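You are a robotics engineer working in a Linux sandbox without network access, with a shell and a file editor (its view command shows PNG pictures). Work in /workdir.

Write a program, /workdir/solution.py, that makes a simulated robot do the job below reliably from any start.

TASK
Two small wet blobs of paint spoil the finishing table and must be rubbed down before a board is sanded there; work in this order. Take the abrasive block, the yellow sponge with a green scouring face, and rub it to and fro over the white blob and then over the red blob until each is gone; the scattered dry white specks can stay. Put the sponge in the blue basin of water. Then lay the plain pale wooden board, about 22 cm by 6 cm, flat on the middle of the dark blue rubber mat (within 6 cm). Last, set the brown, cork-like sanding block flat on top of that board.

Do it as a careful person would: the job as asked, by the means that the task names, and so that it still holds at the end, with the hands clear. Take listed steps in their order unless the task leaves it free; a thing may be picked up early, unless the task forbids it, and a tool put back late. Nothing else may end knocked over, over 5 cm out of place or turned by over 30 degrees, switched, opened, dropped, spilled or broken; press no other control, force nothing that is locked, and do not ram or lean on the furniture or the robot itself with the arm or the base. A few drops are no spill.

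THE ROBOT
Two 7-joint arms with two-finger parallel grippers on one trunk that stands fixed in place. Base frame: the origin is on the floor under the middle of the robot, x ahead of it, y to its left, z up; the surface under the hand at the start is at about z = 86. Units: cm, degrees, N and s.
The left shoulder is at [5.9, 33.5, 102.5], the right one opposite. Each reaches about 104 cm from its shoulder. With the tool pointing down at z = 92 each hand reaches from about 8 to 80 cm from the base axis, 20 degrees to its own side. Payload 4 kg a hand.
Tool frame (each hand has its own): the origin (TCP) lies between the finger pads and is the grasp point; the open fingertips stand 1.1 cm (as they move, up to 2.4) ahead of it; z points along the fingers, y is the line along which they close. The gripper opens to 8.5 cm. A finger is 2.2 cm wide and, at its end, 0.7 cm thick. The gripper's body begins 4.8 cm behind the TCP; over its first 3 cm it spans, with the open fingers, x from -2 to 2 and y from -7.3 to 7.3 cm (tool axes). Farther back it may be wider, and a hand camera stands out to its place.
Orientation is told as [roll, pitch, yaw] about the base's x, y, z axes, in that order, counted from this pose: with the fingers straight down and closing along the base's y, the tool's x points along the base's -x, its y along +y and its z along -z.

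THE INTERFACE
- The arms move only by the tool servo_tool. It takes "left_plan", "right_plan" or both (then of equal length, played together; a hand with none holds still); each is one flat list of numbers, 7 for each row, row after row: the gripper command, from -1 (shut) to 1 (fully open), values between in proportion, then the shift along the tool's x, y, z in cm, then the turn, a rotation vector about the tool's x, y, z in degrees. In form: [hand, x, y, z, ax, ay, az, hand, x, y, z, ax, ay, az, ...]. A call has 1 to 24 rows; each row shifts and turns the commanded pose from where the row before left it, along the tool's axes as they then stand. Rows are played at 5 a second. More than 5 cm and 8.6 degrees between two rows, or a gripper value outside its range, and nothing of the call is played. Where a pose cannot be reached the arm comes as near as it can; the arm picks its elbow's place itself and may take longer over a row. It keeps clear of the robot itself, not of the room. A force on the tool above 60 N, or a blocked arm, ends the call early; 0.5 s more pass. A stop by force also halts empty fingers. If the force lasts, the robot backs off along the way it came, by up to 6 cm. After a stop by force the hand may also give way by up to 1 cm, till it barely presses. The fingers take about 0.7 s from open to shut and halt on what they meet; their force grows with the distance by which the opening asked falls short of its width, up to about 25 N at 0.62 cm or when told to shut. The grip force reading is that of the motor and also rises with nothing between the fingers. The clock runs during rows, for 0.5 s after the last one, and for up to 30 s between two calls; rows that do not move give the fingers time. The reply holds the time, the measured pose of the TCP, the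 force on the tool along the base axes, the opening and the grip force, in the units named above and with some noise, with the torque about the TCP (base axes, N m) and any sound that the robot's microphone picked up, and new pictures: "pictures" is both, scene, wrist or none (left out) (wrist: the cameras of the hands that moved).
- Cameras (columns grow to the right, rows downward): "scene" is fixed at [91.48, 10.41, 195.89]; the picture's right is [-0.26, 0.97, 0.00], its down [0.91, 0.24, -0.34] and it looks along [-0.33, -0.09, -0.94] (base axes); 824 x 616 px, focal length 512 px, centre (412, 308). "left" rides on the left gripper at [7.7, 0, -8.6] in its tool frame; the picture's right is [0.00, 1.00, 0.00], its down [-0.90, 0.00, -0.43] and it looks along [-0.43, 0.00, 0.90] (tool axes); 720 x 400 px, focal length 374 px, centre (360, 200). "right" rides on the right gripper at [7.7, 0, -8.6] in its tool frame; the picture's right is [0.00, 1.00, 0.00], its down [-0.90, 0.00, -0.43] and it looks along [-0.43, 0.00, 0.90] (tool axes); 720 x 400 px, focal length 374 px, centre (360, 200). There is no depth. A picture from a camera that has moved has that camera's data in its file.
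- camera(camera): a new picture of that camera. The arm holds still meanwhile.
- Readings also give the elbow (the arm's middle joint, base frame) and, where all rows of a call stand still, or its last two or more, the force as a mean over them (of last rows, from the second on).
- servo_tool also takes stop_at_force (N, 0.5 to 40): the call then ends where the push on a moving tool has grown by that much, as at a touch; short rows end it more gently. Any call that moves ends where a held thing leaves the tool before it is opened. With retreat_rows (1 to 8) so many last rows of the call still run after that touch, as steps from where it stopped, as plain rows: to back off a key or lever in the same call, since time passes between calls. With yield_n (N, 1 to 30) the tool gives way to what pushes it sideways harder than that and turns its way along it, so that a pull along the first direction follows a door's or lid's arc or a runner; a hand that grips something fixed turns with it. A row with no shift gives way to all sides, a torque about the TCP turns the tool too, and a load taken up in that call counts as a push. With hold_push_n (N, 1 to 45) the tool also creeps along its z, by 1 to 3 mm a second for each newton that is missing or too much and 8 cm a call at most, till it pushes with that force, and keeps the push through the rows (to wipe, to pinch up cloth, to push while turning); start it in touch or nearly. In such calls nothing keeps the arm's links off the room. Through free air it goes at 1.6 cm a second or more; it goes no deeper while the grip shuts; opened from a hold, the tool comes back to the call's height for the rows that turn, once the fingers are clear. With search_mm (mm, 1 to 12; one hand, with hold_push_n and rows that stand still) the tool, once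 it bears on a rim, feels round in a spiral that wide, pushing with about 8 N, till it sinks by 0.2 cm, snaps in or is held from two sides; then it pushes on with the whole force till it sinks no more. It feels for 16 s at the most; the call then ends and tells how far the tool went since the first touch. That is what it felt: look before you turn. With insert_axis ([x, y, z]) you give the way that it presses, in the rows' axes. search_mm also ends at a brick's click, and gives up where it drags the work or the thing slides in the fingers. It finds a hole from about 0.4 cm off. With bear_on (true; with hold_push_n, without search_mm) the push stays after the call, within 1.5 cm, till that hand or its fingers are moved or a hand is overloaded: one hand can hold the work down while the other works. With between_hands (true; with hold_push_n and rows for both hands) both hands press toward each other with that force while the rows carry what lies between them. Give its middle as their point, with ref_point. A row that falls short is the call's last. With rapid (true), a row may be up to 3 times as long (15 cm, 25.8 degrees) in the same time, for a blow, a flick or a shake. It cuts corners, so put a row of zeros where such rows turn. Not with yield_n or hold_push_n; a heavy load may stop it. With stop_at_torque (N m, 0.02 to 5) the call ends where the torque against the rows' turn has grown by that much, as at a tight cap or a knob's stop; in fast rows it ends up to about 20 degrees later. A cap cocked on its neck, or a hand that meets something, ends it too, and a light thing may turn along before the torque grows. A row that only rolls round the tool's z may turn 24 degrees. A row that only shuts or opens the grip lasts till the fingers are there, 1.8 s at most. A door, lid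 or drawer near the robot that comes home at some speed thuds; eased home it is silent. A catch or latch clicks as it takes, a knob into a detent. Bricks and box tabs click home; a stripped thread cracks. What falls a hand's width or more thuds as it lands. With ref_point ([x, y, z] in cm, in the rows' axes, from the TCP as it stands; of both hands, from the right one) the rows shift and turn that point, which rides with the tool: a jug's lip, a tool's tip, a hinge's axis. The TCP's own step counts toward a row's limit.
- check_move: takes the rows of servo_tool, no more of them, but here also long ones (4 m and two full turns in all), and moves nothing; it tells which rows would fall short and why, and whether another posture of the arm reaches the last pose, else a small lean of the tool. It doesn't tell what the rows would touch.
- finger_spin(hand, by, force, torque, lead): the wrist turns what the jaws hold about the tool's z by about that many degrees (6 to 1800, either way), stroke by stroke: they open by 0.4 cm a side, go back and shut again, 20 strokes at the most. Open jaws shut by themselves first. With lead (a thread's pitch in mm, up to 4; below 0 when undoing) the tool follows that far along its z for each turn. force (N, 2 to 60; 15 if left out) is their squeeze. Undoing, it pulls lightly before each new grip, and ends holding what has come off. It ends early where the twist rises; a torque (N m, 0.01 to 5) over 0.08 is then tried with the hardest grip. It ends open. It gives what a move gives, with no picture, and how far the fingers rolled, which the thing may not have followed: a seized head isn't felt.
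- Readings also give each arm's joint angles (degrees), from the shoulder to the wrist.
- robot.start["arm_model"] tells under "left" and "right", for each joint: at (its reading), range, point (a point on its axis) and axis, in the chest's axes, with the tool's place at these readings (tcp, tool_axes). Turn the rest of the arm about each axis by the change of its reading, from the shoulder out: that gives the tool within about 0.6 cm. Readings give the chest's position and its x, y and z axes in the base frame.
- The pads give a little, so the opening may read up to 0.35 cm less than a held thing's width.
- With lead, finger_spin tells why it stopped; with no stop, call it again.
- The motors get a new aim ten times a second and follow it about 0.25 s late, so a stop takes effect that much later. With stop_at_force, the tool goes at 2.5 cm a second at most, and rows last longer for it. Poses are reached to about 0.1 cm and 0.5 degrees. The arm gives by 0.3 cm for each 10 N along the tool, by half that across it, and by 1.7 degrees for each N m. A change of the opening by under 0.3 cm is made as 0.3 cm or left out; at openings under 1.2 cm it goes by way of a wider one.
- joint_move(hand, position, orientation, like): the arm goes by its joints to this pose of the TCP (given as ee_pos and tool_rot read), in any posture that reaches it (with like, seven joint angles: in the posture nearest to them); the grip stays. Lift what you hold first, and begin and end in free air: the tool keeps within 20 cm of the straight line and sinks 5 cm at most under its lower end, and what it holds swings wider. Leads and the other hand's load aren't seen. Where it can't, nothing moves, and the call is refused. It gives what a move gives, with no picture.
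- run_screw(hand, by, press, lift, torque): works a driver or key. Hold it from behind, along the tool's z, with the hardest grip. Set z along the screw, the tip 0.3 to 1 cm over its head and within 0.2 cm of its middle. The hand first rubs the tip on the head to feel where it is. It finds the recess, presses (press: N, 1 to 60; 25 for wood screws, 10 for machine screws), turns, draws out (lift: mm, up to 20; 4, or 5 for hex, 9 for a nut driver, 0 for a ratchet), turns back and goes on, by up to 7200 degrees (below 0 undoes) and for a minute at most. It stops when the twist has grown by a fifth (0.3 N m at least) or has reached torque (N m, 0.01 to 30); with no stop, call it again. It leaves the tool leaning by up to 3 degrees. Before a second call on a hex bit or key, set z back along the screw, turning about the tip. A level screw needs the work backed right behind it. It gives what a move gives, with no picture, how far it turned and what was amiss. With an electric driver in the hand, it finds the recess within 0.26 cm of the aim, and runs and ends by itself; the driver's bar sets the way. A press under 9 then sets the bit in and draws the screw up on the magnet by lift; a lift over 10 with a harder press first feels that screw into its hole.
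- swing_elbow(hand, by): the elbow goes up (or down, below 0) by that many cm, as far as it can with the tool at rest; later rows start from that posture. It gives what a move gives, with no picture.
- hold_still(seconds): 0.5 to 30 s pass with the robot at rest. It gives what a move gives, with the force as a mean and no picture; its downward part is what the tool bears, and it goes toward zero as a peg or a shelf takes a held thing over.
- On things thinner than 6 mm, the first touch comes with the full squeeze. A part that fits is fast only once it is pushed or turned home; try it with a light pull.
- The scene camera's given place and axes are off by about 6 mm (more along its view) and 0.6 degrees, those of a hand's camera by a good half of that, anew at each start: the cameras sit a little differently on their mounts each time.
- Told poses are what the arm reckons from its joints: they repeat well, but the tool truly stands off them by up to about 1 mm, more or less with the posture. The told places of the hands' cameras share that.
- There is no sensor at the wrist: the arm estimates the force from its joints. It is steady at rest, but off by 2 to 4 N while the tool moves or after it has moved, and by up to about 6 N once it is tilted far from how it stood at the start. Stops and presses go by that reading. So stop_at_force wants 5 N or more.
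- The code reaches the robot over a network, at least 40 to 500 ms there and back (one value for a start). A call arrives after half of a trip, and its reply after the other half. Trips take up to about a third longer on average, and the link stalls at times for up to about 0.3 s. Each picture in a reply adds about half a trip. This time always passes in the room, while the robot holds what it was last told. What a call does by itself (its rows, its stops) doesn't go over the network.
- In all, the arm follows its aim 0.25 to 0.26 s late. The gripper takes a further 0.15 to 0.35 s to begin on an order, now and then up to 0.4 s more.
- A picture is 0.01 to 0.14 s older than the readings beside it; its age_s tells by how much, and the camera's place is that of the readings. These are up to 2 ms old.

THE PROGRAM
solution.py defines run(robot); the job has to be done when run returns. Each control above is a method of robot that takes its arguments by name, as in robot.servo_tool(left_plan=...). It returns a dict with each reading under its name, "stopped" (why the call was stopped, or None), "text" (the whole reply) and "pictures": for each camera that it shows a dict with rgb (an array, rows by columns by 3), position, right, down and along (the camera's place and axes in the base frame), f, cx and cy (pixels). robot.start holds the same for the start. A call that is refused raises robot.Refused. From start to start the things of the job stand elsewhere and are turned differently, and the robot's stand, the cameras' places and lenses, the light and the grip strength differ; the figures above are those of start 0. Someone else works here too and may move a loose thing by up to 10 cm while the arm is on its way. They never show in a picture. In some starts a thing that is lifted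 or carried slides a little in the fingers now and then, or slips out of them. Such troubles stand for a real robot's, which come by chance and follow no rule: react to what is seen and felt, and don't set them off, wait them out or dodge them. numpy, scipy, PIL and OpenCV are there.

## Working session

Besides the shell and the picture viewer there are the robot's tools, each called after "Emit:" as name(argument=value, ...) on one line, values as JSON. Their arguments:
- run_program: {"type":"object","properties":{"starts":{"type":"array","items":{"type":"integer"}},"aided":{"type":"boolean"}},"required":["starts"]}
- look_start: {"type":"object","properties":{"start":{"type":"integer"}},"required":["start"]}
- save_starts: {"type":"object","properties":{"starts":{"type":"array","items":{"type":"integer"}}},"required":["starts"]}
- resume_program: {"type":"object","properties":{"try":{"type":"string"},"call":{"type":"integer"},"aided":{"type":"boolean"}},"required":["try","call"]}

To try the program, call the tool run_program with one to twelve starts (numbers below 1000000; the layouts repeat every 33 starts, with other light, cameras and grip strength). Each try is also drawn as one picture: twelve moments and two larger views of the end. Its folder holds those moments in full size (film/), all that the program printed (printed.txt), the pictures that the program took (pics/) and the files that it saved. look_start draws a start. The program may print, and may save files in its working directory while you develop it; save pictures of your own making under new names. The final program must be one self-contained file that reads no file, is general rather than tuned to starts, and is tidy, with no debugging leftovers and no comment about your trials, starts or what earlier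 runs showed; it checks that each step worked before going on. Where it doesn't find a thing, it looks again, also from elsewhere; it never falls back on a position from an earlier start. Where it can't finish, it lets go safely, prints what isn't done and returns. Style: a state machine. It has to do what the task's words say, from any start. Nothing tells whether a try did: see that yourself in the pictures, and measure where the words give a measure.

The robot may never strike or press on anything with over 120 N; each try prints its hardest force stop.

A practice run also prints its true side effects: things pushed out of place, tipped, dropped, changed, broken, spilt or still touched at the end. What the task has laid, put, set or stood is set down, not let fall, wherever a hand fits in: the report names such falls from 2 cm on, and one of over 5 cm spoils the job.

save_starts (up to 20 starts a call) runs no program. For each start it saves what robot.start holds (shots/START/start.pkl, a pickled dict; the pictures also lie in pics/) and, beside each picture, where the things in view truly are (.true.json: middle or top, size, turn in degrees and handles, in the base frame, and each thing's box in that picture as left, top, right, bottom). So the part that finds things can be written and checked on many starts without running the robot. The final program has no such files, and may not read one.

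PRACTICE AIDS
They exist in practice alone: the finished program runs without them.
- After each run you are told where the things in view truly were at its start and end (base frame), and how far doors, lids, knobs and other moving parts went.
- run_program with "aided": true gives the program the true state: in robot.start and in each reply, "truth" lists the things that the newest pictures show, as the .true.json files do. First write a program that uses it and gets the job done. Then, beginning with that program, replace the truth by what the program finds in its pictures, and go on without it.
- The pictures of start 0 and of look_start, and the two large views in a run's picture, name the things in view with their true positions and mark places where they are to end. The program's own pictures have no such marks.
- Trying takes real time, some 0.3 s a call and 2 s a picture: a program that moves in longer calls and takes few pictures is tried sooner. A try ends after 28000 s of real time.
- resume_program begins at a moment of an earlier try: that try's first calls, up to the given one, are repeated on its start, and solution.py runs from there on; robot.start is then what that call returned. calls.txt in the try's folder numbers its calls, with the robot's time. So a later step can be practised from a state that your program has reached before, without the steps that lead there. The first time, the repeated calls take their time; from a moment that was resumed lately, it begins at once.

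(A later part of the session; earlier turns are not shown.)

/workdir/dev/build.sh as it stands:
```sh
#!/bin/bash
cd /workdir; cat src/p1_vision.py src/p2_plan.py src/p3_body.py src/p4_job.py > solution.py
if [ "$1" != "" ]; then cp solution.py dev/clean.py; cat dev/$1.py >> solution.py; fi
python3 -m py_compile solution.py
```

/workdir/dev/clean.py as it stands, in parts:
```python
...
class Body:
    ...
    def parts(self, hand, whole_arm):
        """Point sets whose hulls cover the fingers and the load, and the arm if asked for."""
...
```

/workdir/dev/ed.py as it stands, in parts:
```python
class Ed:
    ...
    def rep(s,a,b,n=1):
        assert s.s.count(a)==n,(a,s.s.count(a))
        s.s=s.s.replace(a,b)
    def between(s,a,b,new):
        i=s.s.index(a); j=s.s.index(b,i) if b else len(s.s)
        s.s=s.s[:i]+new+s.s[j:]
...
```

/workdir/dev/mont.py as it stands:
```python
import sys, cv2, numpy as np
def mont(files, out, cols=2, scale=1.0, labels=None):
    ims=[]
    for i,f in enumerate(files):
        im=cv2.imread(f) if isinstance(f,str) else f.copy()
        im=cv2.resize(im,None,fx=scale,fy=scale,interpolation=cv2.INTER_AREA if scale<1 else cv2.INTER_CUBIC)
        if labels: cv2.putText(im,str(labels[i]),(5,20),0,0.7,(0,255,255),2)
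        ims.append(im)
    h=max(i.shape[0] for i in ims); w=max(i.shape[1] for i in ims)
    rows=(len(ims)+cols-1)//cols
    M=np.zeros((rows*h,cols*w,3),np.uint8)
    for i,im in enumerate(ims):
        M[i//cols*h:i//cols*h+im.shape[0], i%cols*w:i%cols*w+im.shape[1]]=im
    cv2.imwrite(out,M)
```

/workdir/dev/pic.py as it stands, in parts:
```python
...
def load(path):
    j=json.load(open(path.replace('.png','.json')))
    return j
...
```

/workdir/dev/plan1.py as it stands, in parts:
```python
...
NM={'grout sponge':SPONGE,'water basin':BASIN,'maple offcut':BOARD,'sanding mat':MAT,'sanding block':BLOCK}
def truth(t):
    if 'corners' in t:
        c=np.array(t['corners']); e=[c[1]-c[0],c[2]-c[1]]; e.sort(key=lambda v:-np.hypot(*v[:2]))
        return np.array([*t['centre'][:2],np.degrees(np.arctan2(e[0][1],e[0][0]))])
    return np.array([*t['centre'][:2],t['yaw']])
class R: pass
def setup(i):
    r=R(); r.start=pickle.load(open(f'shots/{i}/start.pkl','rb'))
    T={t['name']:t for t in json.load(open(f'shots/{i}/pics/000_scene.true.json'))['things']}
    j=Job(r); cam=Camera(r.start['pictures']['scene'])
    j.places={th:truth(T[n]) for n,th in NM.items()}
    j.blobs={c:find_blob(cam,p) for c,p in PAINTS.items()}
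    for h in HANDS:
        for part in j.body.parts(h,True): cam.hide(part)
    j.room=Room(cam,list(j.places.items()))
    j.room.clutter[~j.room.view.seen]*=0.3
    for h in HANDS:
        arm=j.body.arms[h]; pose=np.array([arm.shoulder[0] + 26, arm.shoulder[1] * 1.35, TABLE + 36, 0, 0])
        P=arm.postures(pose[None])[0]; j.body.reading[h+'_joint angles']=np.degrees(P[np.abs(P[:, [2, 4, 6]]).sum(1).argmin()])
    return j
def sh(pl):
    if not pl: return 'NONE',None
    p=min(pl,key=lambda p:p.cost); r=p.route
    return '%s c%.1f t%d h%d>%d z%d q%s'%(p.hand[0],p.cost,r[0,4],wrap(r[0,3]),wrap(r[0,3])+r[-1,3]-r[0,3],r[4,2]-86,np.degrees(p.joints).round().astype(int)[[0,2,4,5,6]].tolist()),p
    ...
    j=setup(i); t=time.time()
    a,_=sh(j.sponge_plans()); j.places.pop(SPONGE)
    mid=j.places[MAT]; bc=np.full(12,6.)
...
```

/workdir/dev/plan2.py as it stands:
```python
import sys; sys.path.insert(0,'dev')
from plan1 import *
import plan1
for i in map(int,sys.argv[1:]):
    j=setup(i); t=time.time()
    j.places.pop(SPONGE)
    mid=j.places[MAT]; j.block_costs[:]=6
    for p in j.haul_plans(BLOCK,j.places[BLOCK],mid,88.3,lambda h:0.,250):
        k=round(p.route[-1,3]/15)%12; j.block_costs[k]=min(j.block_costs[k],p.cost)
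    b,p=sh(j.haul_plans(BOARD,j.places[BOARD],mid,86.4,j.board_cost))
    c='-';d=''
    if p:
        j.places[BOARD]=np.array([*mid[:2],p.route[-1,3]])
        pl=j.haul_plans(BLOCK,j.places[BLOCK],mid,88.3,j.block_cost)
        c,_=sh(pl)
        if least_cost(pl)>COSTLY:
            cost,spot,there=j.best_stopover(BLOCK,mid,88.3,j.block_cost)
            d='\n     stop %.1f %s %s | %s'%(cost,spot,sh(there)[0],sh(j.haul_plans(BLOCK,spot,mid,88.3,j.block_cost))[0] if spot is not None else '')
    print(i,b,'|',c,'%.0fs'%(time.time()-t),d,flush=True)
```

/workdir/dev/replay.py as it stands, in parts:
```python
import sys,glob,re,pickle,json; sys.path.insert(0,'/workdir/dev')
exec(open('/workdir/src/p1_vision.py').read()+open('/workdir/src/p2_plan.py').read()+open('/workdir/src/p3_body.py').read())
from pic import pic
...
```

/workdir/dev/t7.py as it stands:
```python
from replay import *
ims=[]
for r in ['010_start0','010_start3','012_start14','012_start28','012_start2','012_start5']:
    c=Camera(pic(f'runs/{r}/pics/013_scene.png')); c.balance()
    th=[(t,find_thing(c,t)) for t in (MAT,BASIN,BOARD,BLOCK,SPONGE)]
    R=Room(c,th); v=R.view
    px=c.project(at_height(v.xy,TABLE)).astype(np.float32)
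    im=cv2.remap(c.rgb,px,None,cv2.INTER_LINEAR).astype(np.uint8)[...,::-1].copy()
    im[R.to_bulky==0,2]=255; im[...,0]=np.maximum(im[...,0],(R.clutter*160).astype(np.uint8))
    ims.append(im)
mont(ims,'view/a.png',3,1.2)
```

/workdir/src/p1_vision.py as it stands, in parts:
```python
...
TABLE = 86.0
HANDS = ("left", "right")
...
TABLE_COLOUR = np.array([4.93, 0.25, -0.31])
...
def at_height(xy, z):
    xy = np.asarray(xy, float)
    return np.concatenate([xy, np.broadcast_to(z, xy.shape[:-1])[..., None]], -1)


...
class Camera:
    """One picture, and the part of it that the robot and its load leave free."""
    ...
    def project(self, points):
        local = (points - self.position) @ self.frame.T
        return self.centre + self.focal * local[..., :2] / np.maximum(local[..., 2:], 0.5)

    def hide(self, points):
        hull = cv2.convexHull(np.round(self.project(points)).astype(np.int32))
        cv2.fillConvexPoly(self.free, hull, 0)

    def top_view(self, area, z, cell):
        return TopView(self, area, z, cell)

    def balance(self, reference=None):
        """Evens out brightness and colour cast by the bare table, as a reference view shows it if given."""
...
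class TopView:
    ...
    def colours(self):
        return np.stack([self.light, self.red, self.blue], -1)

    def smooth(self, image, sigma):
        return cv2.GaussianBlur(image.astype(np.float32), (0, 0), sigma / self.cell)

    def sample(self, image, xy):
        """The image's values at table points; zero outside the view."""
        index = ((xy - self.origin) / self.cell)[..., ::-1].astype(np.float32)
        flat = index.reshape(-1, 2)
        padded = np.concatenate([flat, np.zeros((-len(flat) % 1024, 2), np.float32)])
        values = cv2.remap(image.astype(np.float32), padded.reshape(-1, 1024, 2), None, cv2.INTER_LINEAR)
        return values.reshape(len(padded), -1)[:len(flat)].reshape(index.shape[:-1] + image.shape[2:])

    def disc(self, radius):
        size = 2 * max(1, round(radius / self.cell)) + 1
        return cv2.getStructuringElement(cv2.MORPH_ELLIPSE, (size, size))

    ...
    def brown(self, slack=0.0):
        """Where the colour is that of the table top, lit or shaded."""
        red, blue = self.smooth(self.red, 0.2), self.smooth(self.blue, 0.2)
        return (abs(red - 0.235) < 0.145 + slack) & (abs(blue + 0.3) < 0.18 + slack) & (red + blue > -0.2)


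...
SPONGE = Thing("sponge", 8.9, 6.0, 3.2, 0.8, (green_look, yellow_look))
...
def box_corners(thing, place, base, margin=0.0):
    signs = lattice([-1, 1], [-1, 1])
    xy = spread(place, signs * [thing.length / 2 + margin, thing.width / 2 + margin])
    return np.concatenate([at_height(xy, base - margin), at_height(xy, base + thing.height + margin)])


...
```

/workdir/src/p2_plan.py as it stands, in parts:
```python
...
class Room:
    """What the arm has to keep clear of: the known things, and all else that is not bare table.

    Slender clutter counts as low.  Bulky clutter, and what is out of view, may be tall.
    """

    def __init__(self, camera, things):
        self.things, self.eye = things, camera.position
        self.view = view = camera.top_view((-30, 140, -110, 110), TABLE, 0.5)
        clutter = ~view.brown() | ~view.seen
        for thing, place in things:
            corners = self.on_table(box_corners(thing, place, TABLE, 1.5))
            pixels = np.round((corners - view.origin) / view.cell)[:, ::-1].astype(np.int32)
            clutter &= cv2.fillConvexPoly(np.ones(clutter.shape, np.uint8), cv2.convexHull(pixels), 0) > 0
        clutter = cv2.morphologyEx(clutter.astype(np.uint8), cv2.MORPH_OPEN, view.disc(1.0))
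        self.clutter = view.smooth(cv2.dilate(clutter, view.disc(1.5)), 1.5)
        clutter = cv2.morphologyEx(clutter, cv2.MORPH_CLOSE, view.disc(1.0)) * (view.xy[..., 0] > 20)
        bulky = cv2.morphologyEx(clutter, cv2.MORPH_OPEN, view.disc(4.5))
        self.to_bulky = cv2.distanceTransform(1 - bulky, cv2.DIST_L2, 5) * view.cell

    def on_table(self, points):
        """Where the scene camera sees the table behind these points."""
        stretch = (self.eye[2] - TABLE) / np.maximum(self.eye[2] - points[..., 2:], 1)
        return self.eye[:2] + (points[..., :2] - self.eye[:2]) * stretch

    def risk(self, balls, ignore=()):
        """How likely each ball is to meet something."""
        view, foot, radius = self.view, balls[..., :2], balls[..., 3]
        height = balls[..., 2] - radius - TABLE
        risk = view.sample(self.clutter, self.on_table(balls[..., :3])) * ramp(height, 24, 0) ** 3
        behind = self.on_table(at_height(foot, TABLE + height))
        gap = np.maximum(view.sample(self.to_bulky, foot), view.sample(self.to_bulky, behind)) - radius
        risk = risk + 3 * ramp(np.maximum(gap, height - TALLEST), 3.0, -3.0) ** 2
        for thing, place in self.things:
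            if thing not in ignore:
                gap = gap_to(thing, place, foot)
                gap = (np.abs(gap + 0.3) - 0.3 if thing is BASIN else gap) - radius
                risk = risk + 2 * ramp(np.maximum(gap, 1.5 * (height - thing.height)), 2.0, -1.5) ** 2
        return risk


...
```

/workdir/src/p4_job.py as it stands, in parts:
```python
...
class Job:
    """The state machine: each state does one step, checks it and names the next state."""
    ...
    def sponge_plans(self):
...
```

View /workdir/view/a.png

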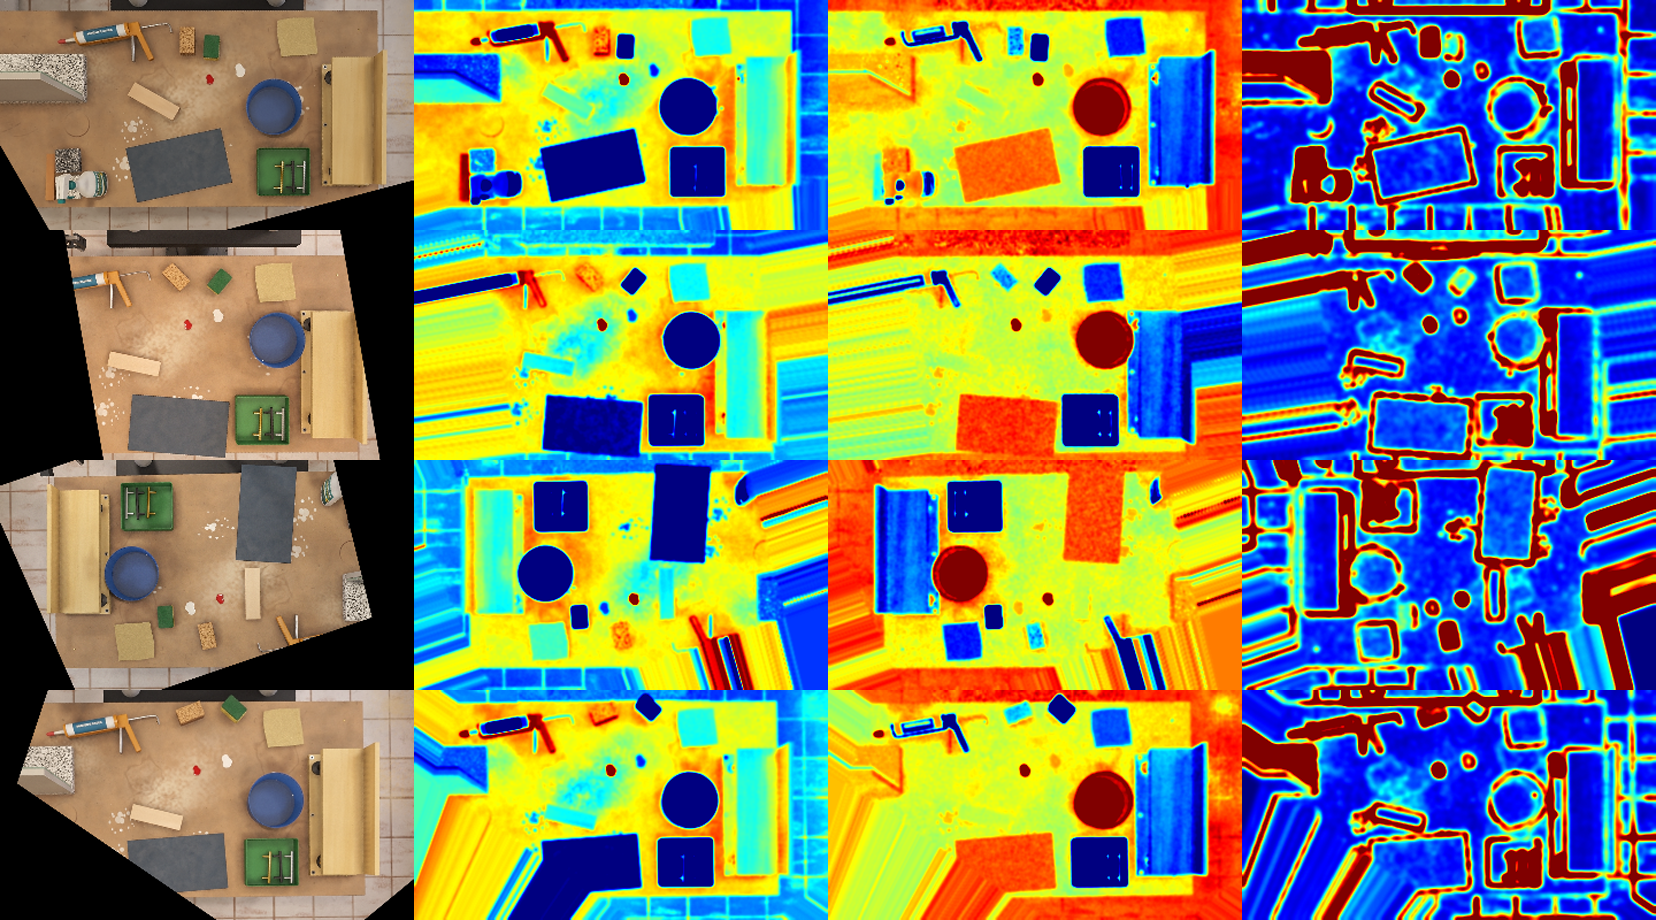

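```bash
cd /workdir && cat > dev/e1.py <<'E'
import sys; sys.path.insert(0,'dev')
from ed import Ed
with Ed('p2_plan.py') as e:
    e.between('    Slender clutter counts as low.','    def on_table','''    Slender clutter counts as low, and so does a patch of one even colour, which shows no sides.
    Other bulky clutter, and what is out of view, may be tall.
    """

    def __init__(self, camera, things):
        self.things, self.eye = things, camera.position
        self.view = view = camera.top_view((-30, 140, -110, 110), TABLE, 0.5)
        unknown = np.ones(view.seen.shape, np.uint8)
        for thing, place in things:
            corners = self.on_table(box_corners(thing, place, TABLE, 1.5))
            pixels = np.round((corners - view.origin) / view.cell)[:, ::-1].astype(np.int32)
            cv2.fillConvexPoly(unknown, cv2.convexHull(pixels), 0)
        clutter = cv2.morphologyEx(unknown * ~(view.brown() & view.seen), cv2.MORPH_OPEN, view.disc(1.0))
        self.clutter = view.smooth(cv2.dilate(clutter, view.disc(1.5)), 1.5)
        self.to_tall = cv2.distanceTransform(1 - self.tall_parts(unknown), cv2.DIST_L2, 5) * view.cell

    def tall_parts(self, unknown):
        view = self.view
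        rough = view.smooth(np.abs(view.light - view.smooth(view.light, 0.7)), 1.0) > 0.075
        off_hue = np.abs(view.smooth(view.red + view.blue, 0.6) - TABLE_COLOUR[1:].sum()) > 0.06
        odd = unknown * (rough | off_hue | ~view.brown() | ~view.seen) * (view.xy[..., 0] > 22)
        bulky = cv2.morphologyEx(cv2.morphologyEx(odd, cv2.MORPH_CLOSE, view.disc(0.5)), cv2.MORPH_OPEN, view.disc(5.0))
        count, labels = cv2.connectedComponents(cv2.erode(bulky, view.disc(3.0)))
        for label in range(1, count):
            patch = (labels == label).astype(np.uint8)
            if view.seen[patch > 0].all() and view.light[patch > 0].std() < 0.08:
                bulky[cv2.dilate(patch, view.disc(4.0)) > 0] = 0
        return bulky

''')
    e.rep('view.sample(self.to_bulky, foot), view.sample(self.to_bulky, behind)','view.sample(self.to_tall, foot), view.sample(self.to_tall, behind)')
E
cat dev/ed.py; python3 dev/e1.py; sed -n '/^class Room/,/def risk/p' src/p2_plan.py | head -20; sed -i 's/to_bulky/to_tall/' dev/t7.py; python3 dev/t7.py
```

```text
class Ed:
    def __init__(s,p): s.p='/workdir/src/'+p; s.s=open(s.p).read()
    def rep(s,a,b,n=1):
        assert s.s.count(a)==n,(a,s.s.count(a))
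        s.s=s.s.replace(a,b)
    def between(s,a,b,new):
        i=s.s.index(a); j=s.s.index(b,i) if b else len(s.s)
        s.s=s.s[:i]+new+s.s[j:]
    def __enter__(s): return s
    def __exit__(s,t,*a):
        if t is None: open(s.p,'w').write(s.s)
class Room:
    """What the arm has to keep clear of: the known things, and all else that is not bare table.

    Slender clutter counts as low, and so does a patch of one even colour, which shows no sides.
    Other bulky clutter, and what is out of view, may be tall.
    """

    def __init__(self, camera, things):
        self.things, self.eye = things, camera.position
        self.view = view = camera.top_view((-30, 140, -110, 110), TABLE, 0.5)
        unknown = np.ones(view.seen.shape, np.uint8)
        for thing, place in things:
            corners = self.on_table(box_corners(thing, place, TABLE, 1.5))
            pixels = np.round((corners - view.origin) / view.cell)[:, ::-1].astype(np.int32)
            cv2.fillConvexPoly(unknown, cv2.convexHull(pixels), 0)
        clutter = cv2.morphologyEx(unknown * ~(view.brown() & view.seen), cv2.MORPH_OPEN, view.disc(1.0))
        self.clutter = view.smooth(cv2.dilate(clutter, view.disc(1.5)), 1.5)
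        self.to_tall = cv2.distanceTransform(1 - self.tall_parts(unknown), cv2.DIST_L2, 5) * view.cell

    def tall_parts(self, unknown):
```

View /workdir/view/a.png

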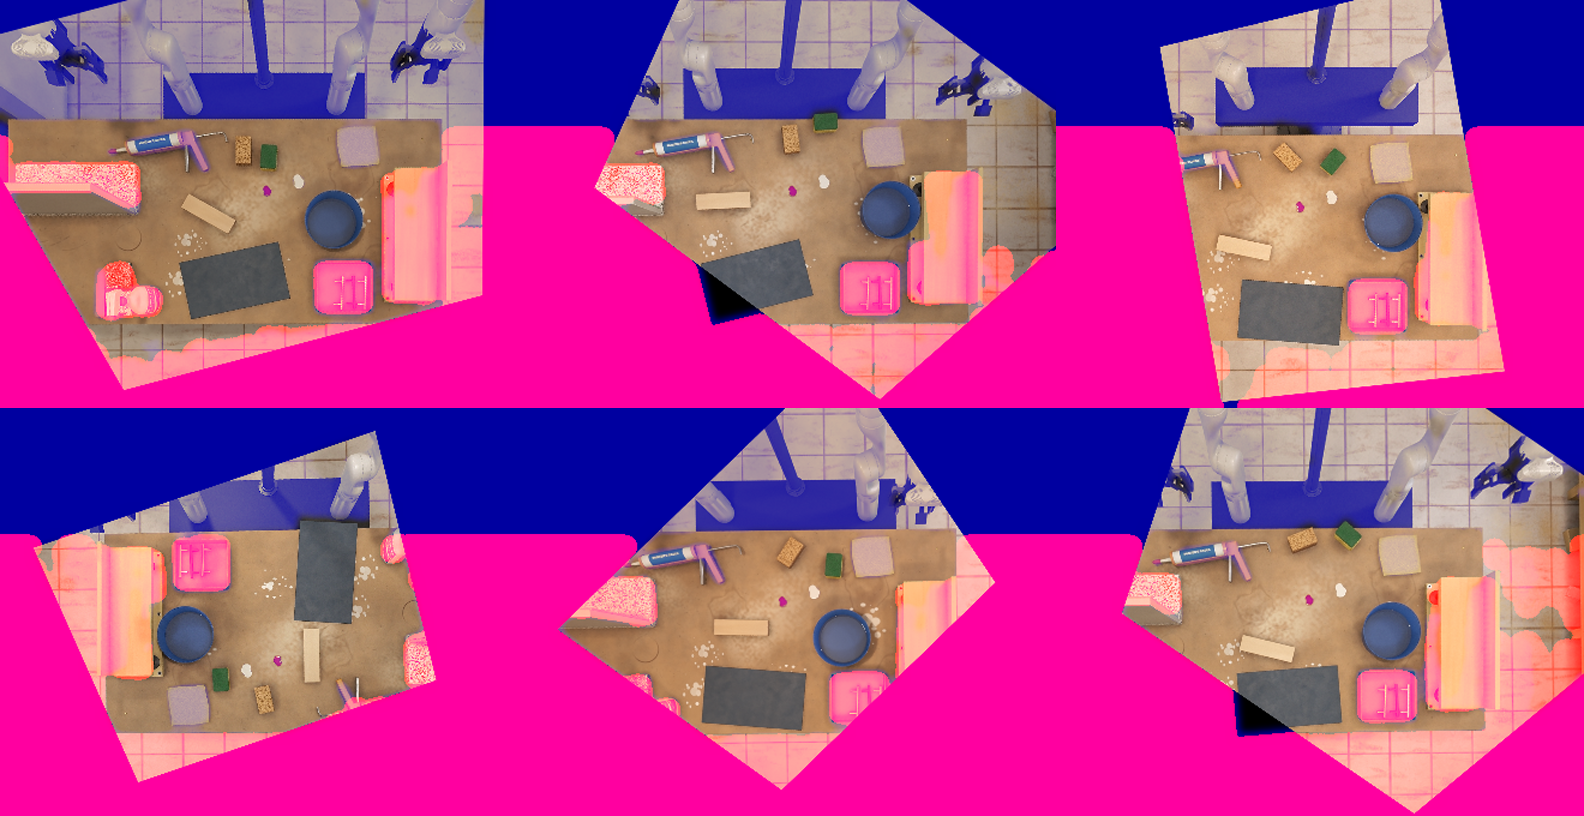

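```bash
cd /workdir && cat > dev/e1.py <<'E'
import sys; sys.path.insert(0,'dev')
from ed import Ed
with Ed('p2_plan.py') as e:
    e.between('        off_hue = np.abs','        bulky = cv2.morphologyEx(cv2','''        light, red, blue = cv2.split(view.smooth(view.colours() - TABLE_COLOUR, 0.6))
        off_hue = (np.abs(red + blue) > 0.06) | (red + 0.3 * light < -0.13)
        odd = unknown * (rough | off_hue | ~view.brown() | ~view.seen) * (view.xy[..., 0] > 22)
''')
E
python3 dev/e1.py; cat > dev/t7b.py <<'E'
import sys; sys.path.insert(0,'dev')
from plan1 import *
from mont import mont
ims=[]
for i in range(int(sys.argv[1]),int(sys.argv[2])):
    r=R(); r.start=pickle.load(open(f'shots/{i}/start.pkl','rb'))
    T={t['name']:t for t in json.load(open(f'shots/{i}/pics/000_scene.true.json'))['things']}
    j=Job(r); c=Camera(r.start['pictures']['scene']); c.balance()
    th=[(th,truth(T[n])) for n,th in NM.items()]
    Rm=Room(c,th); v=Rm.view
    px=c.project(at_height(v.xy,TABLE)).astype(np.float32)
    im=cv2.remap(c.rgb,px,None,cv2.INTER_LINEAR).astype(np.uint8)[...,::-1].copy()
    im[Rm.to_tall==0,2]=255; im[Rm.to_tall==0,1]//=2
    im=np.ascontiguousarray(im[90:300,50:390]); cv2.putText(im,str(i),(5,20),0,0.7,(0,255,0),2)
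    ims.append(im)
mont(ims,'view/a.png',5,1.0)
E
dev/build.sh; python3 dev/t7b.py 0 33
```

```text
(no output)
```

View /workdir/view/a.png

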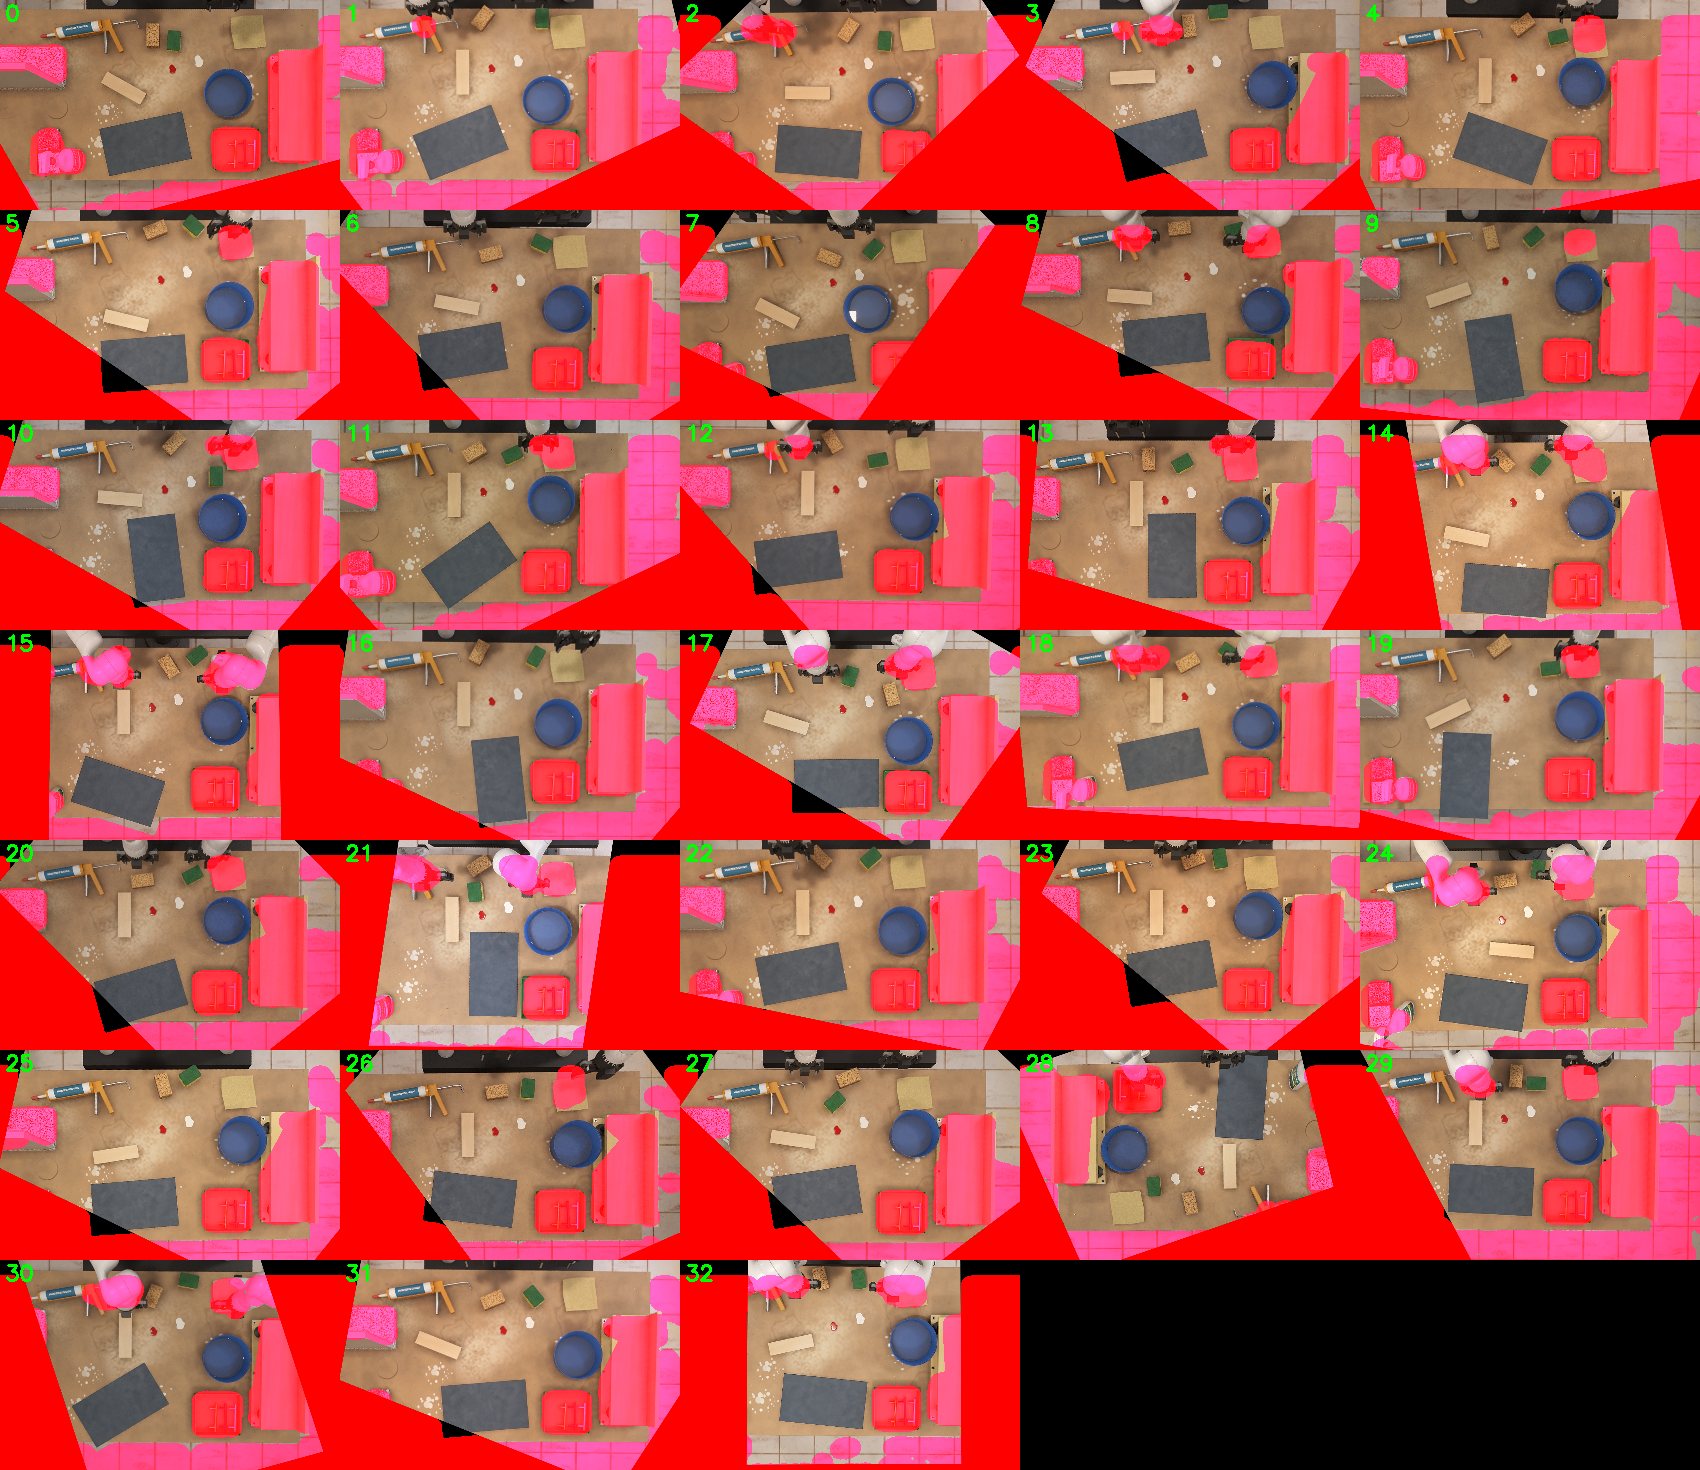

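```bash
cd /workdir && cat > dev/e1.py <<'E'
import sys; sys.path.insert(0,'dev')
from ed import Ed
with Ed('p2_plan.py') as e:
    e.rep('so does a patch of one even colour','so does a small patch of one even colour')
    e.rep('''            patch = (labels == label).astype(np.uint8)
            if view.seen[patch > 0].all() and view.light[patch > 0].std() < 0.08:
                bulky[cv2.dilate(patch, view.disc(4.0)) > 0] = 0
''','''            patch = labels == label
            if patch.sum() * view.cell ** 2 < 240 and view.seen[patch].all() and (red + blue)[patch].std() < 0.04:
                bulky[cv2.dilate(patch.astype(np.uint8), view.disc(4.0)) > 0] = 0
''')
E
python3 dev/e1.py; dev/build.sh
python3 - <<'E'
s=open('/workdir/dev/plan1.py').read()
s=s.replace("cam=Camera(r.start['pictures']['scene'])","cam=Camera(r.start['pictures']['scene']); cam.balance()")
s=s.replace("""    for h in HANDS:
        for part in j.body.parts(h,True): cam.hide(part)
    j.room=Room(cam,list(j.places.items()))
    j.room.clutter[~j.room.view.seen]*=0.3
""","""    for h in HANDS:
        for part in j.body.parts(h,True): cam.hide(part)
    hid=cv2.dilate(1-cam.free,np.ones((15,15),np.uint8))>0
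    cam.rgb[hid]=np.exp(np.array([TABLE_COLOUR[0]+TABLE_COLOUR[1],TABLE_COLOUR[0],TABLE_COLOUR[0]+TABLE_COLOUR[2]])-np.array([cam.tone[0]+cam.tone[1],cam.tone[0],cam.tone[0]+cam.tone[2]]))-4
    cam.free[:]=1
    j.room=Room(cam,list(j.places.items()))
""")
open('/workdir/dev/plan1.py','w').write(s)
s=open('/workdir/dev/plan2.py').read()
s=s.replace("    j.places.pop(SPONGE)","    a,_=sh(j.sponge_plans()); j.places.pop(SPONGE)").replace("print(i,b,","print(i,a[:24],'|',b,")
open('/workdir/dev/plan2.py','w').write(s)
E
(python3 dev/plan2.py $(seq 0 2 32) > /tmp/pa.txt 2>&1 &) ; python3 dev/plan2.py $(seq 1 2 32) > /tmp/pb.txt 2>&1; sleep 20; cat /tmp/pa.txt /tmp/pb.txt
```

```text
0 l c1.4 t0 h176>206 z7 q[ | r c4.0 t30 h60>15 z6 q[-28, -30, -16, 80, 61] | r c2.8 t30 h0>15 z6 q[38, -30, 25, 80, -70] 2s 
2 l c1.5 t0 h-5>-5 z7 q[24 | r c4.5 t40 h88>28 z6 q[-34, -60, -1, 98, 75] | r c3.1 t40 h146>26 z12 q[-5, -60, -9, 105, 94] 2s 
4 l c1.4 t0 h-76>-166 z7 q | r c5.5 t40 h0>0 z6 q[61, 30, 30, 53, -41] | r c4.1 t40 h127>7 z6 q[-29, -60, -21, 95, 97] 5s 
     stop 6.0 [ 68.  -8. -17.] r c4.3 t15 h127>-23 z12 q[12, -30, -11, 96, 84] | r c1.7 t40 h-16>-1 z6 q[42, 0, 35, 72, -64]
6 l c1.4 t0 h-115>-85 z7 q | r c3.2 t30 h79>19 z6 q[-26, -30, -13, 99, 78] | r c2.4 t30 h104>14 z12 q[-20, -30, -25, 93, 93] 3s 
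8 l c1.4 t0 h-75>-75 z7 q[ | r c4.8 t30 h86>41 z6 q[-40, -60, 6, 104, 78] | r c3.4 t30 h97>37 z12 q[-26, -30, -36, 94, 92] 3s 
10 l c1.5 t0 h0>-59 z7 q[15 | r c4.0 t30 h85>40 z6 q[-42, -60, 1, 96, 74] | r c3.3 t40 h137>47 z12 q[-14, -60, -16, 96, 93] 3s 
12 l c1.4 t0 h-78>-78 z7 q[ | r c7.2 t30 h0>-30 z6 q[23, 0, 13, 63, -26] | NONE 4s 
     stop 3.3 [ 56. -20. -12.] r c2.0 t0 h32>-13 z6 q[46, 0, 0, 98, -14] | r c1.3 t30 h-12>-27 z6 q[30, 0, 21, 69, -46]
14 l c1.7 t0 h-39>-39 z7 q[ | r c18.9 t55 h78>33 z6 q[-30, 0, -54, 106, 98] | NONE 3s 
     stop 5.1 [ 72. -12.  -0.] r c2.0 t15 h44>-1 z12 q[31, 0, -3, 82, 13] | r c3.1 t55 h0>29 z6 q[10, -30, 59, 42, -72]
16 l c2.1 t0 h-29>-59 z7 q[ | r c8.0 t40 h0>30 z6 q[30, 0, 24, 53, -39] | r c5.2 t40 h153>33 z6 q[-26, -60, -11, 114, 115] 4s 
     stop 5.3 [ 56. -20.  25.] r c3.3 t0 h-27>18 z6 q[37, 0, 0, 98, -64] | r c2.0 t40 h25>25 z6 q[-34, -30, -28, 52, 39]
18 l c1.6 t0 h55>115 z7 q[2 | r c3.3 t30 h0>0 z6 q[32, 0, 17, 65, -36] | r c2.1 t30 h119>-1 z12 q[-3, -30, -23, 93, 91] 3s 
20 l c1.3 t0 h-62>-62 z7 q[ | r c5.5 t40 h0>30 z6 q[30, 0, 24, 53, -39] | r c3.0 t40 h98>23 z12 q[-40, -30, -36, 97, 107] 2s 
22 l c1.8 t0 h-49>40 z7 q[4 | r c5.4 t30 h0>-45 z6 q[23, 0, 13, 63, -26] | l c3.9 t55 h-135>-45 z12 q[-5, -60, -23, 85, 89] 2s 
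24 l c2.1 t12 h-9>-39 z7 q[ | r c4.2 t48 h84>24 z6 q[-18, -30, -28, 88, 78] | r c2.6 t48 h99>24 z12 q[-42, -30, -40, 98, 111] 2s 
26 l c1.5 t0 h-5>-65 z7 q[3 | r c3.9 t30 h0>15 z6 q[20, 0, 11, 62, -22] | r c2.9 t40 h98>8 z12 q[-3, 0, -39, 93, 102] 3s 
28 r c3.3 t24 h3>33 z7 q[10 | l c4.1 t15 h0>105 z6 q[15, 0, 4, 92, -15] | r c3.4 t48 h11>101 z12 q[45, 60, -44, 55, 8] 4s 
30 l c2.4 t0 h-100>-70 z7 q | r c5.6 t30 h0>-15 z6 q[23, 0, 13, 63, -26] | r c4.8 t30 h-23>-8 z12 q[48, -30, 32, 96, -100] 4s 
     stop 3.0 [ 56. -20.  -8.] r c1.3 t0 h-23>-8 z12 q[39, 0, 0, 99, -62] | r c1.7 t30 h-7>-7 z6 q[28, 0, 19, 67, -39]
32 l c1.7 t0 h7>67 z7 q[51, | l c6.6 t55 h-78>-33 z6 q[4, -60, 7, 43, 36] | l c4.8 t48 h-166>-31 z12 q[19, -60, -9, 113, 93] 4s 
     stop 4.1 [ 56. -20.  12.] r c1.0 t0 h14>14 z6 q[40, 0, 0, 98, -26] | l c3.1 t48 h12>-32 z6 q[73, 0, 48, 90, -82]
1 l c1.8 t0 h-1>-31 z7 q[3 | r c4.9 t30 h0>30 z6 q[23, 0, 13, 63, -26] | r c4.0 t30 h142>37 z6 q[-32, -60, -15, 105, 111] 2s 
3 l c2.5 t0 h-87>62 z7 q[1 | r c7.6 t30 h93>33 z6 q[-39, -60, 3, 103, 81] | NONE 5s 
     stop 4.3 [ 56. -12.  -2.] r c2.6 t0 h6>-9 z12 q[53, 0, 0, 101, -47] | r c1.7 t30 h-1>28 z6 q[62, 30, 14, 66, -37]
5 l c2.4 t0 h47>-72 z7 q[4 | r c5.2 t40 h76>31 z6 q[-25, -30, -21, 92, 76] | r c4.1 t40 h110>35 z6 q[-29, -30, -39, 98, 108] 4s 
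     stop 5.9 [64. -8. -8.] r c3.4 t15 h110>-10 z12 q[38, 0, -14, 91, 71] | r c2.5 t40 h-7>22 z6 q[64, 30, 23, 60, -52]
7 l c1.5 t0 h-42>-12 z7 q[ | r c6.0 t40 h63>33 z6 q[-42, -30, -23, 91, 79] | r c4.2 t40 h68>38 z12 q[39, 30, -27, 68, 65] 4s 
     stop 3.8 [ 64. -16.  -7.] r c1.4 t15 h68>-7 z12 q[28, 0, -10, 85, 40] | r c2.4 t48 h-6>38 z6 q[11, -30, 47, 52, -67]
9 l c2.0 t0 h-47>42 z7 q[5 | r c7.4 t30 h-71>4 z6 q[32, 30, 18, 89, -75] | NONE 3s 
     stop 4.3 [ 56. -24.  10.] r c2.6 t0 h14>14 z6 q[27, 0, 0, 98, -13] | r c1.7 t40 h9>9 z6 q[10, 0, 0, 46, 0]
11 l c1.7 t0 h-62>-152 z7 q | r c4.7 t30 h0>0 z6 q[13, 0, 7, 62, -15] | r c3.3 t30 h121>1 z12 q[-51, -60, -18, 103, 109] 3s 
13 l c1.9 t12 h-61>-61 z7 q | r c7.2 t30 h0>30 z6 q[11, 0, 6, 61, -13] | NONE 4s 
     stop 2.4 [ 56. -28.  35.] r c0.9 t0 h3>33 z6 q[21, 0, 0, 98, -18] | r c1.6 t30 h34>34 z6 q[-39, -30, -19, 70, 48]
15 l c1.7 t0 h-51>-51 z7 q[ | r c10.8 t48 h0>0 z6 q[-12, -30, 13, 37, -27] | r c7.4 t40 h32>2 z6 q[73, 0, -151, -59, 130] 3s 
     stop 4.7 [ 68. -12. -24.] r c2.3 t15 h32>-28 z12 q[53, 0, 5, 82, -21] | r c2.4 t48 h-24>5 z6 q[65, 30, 34, 66, -72]
17 l c1.8 t12 h-16>-46 z7 q | r c7.4 t40 h73>13 z6 q[-40, -30, -24, 95, 85] | r c3.0 t48 h14>14 z12 q[44, -60, 76, 87, -87] 2s 
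19 l c1.5 t0 h-83>-53 z7 q[ | r c5.1 t30 h-64>-4 z6 q[13, 0, 29, 87, -77] | r c4.2 t30 h127>-8 z6 q[-57, -60, -22, 107, 120] 5s 
     stop 4.6 [ 56. -28.  -9.] r c3.0 t0 h-53>-8 z6 q[34, 0, 0, 99, -87] | r c1.5 t30 h-8>-8 z6 q[15, 0, 13, 63, -27]
21 l c2.2 t12 h6>6 z7 q[58, | r c3.3 t30 h0>15 z6 q[11, 0, 6, 61, -12] | r c2.4 t30 h124>19 z12 q[-43, -60, -17, 101, 104] 3s 
23 l c1.6 t0 h9>99 z7 q[40, | r c3.6 t30 h0>30 z6 q[64, 30, 19, 66, -38] | r c2.7 t30 h111>36 z12 q[-2, -30, -29, 87, 84] 4s 
25 l c2.0 t0 h-57>62 z7 q[4 | r c8.1 t40 h-81>-6 z6 q[52, 60, 5, 103, -81] | r c7.8 t40 h15>0 z12 q[46, -30, 30, 69, -68] 4s 
     stop 4.5 [ 68.  -8. -21.] r c2.8 t15 h15>-15 z12 q[56, 0, 10, 85, -41] | r c1.7 t40 h-20>-5 z6 q[43, 0, 37, 76, -68]
27 l c1.9 t12 h-47>-47 z7 q | r c4.5 t30 h82>37 z6 q[-39, -60, 6, 101, 74] | r c3.1 t40 h111>36 z12 q[-20, -30, -37, 93, 102] 4s 
29 l c1.6 t0 h-91>-61 z7 q[ | r c7.2 t30 h0>-15 z6 q[13, 0, 7, 62, -15] | NONE 4s 
     stop 3.9 [ 64. -16.  -9.] r c2.5 t0 h-4>-4 z12 q[44, 0, 0, 99, -48] | r c1.5 t30 h-9>-9 z6 q[28, 0, 19, 70, -40]
31 l c1.5 t0 h39>39 z7 q[34 | r c4.2 t30 h69>24 z6 q[-25, 0, -30, 99, 90] | r c2.4 t40 h113>23 z12 q[-42, -60, -22, 93, 95] 3s 
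```

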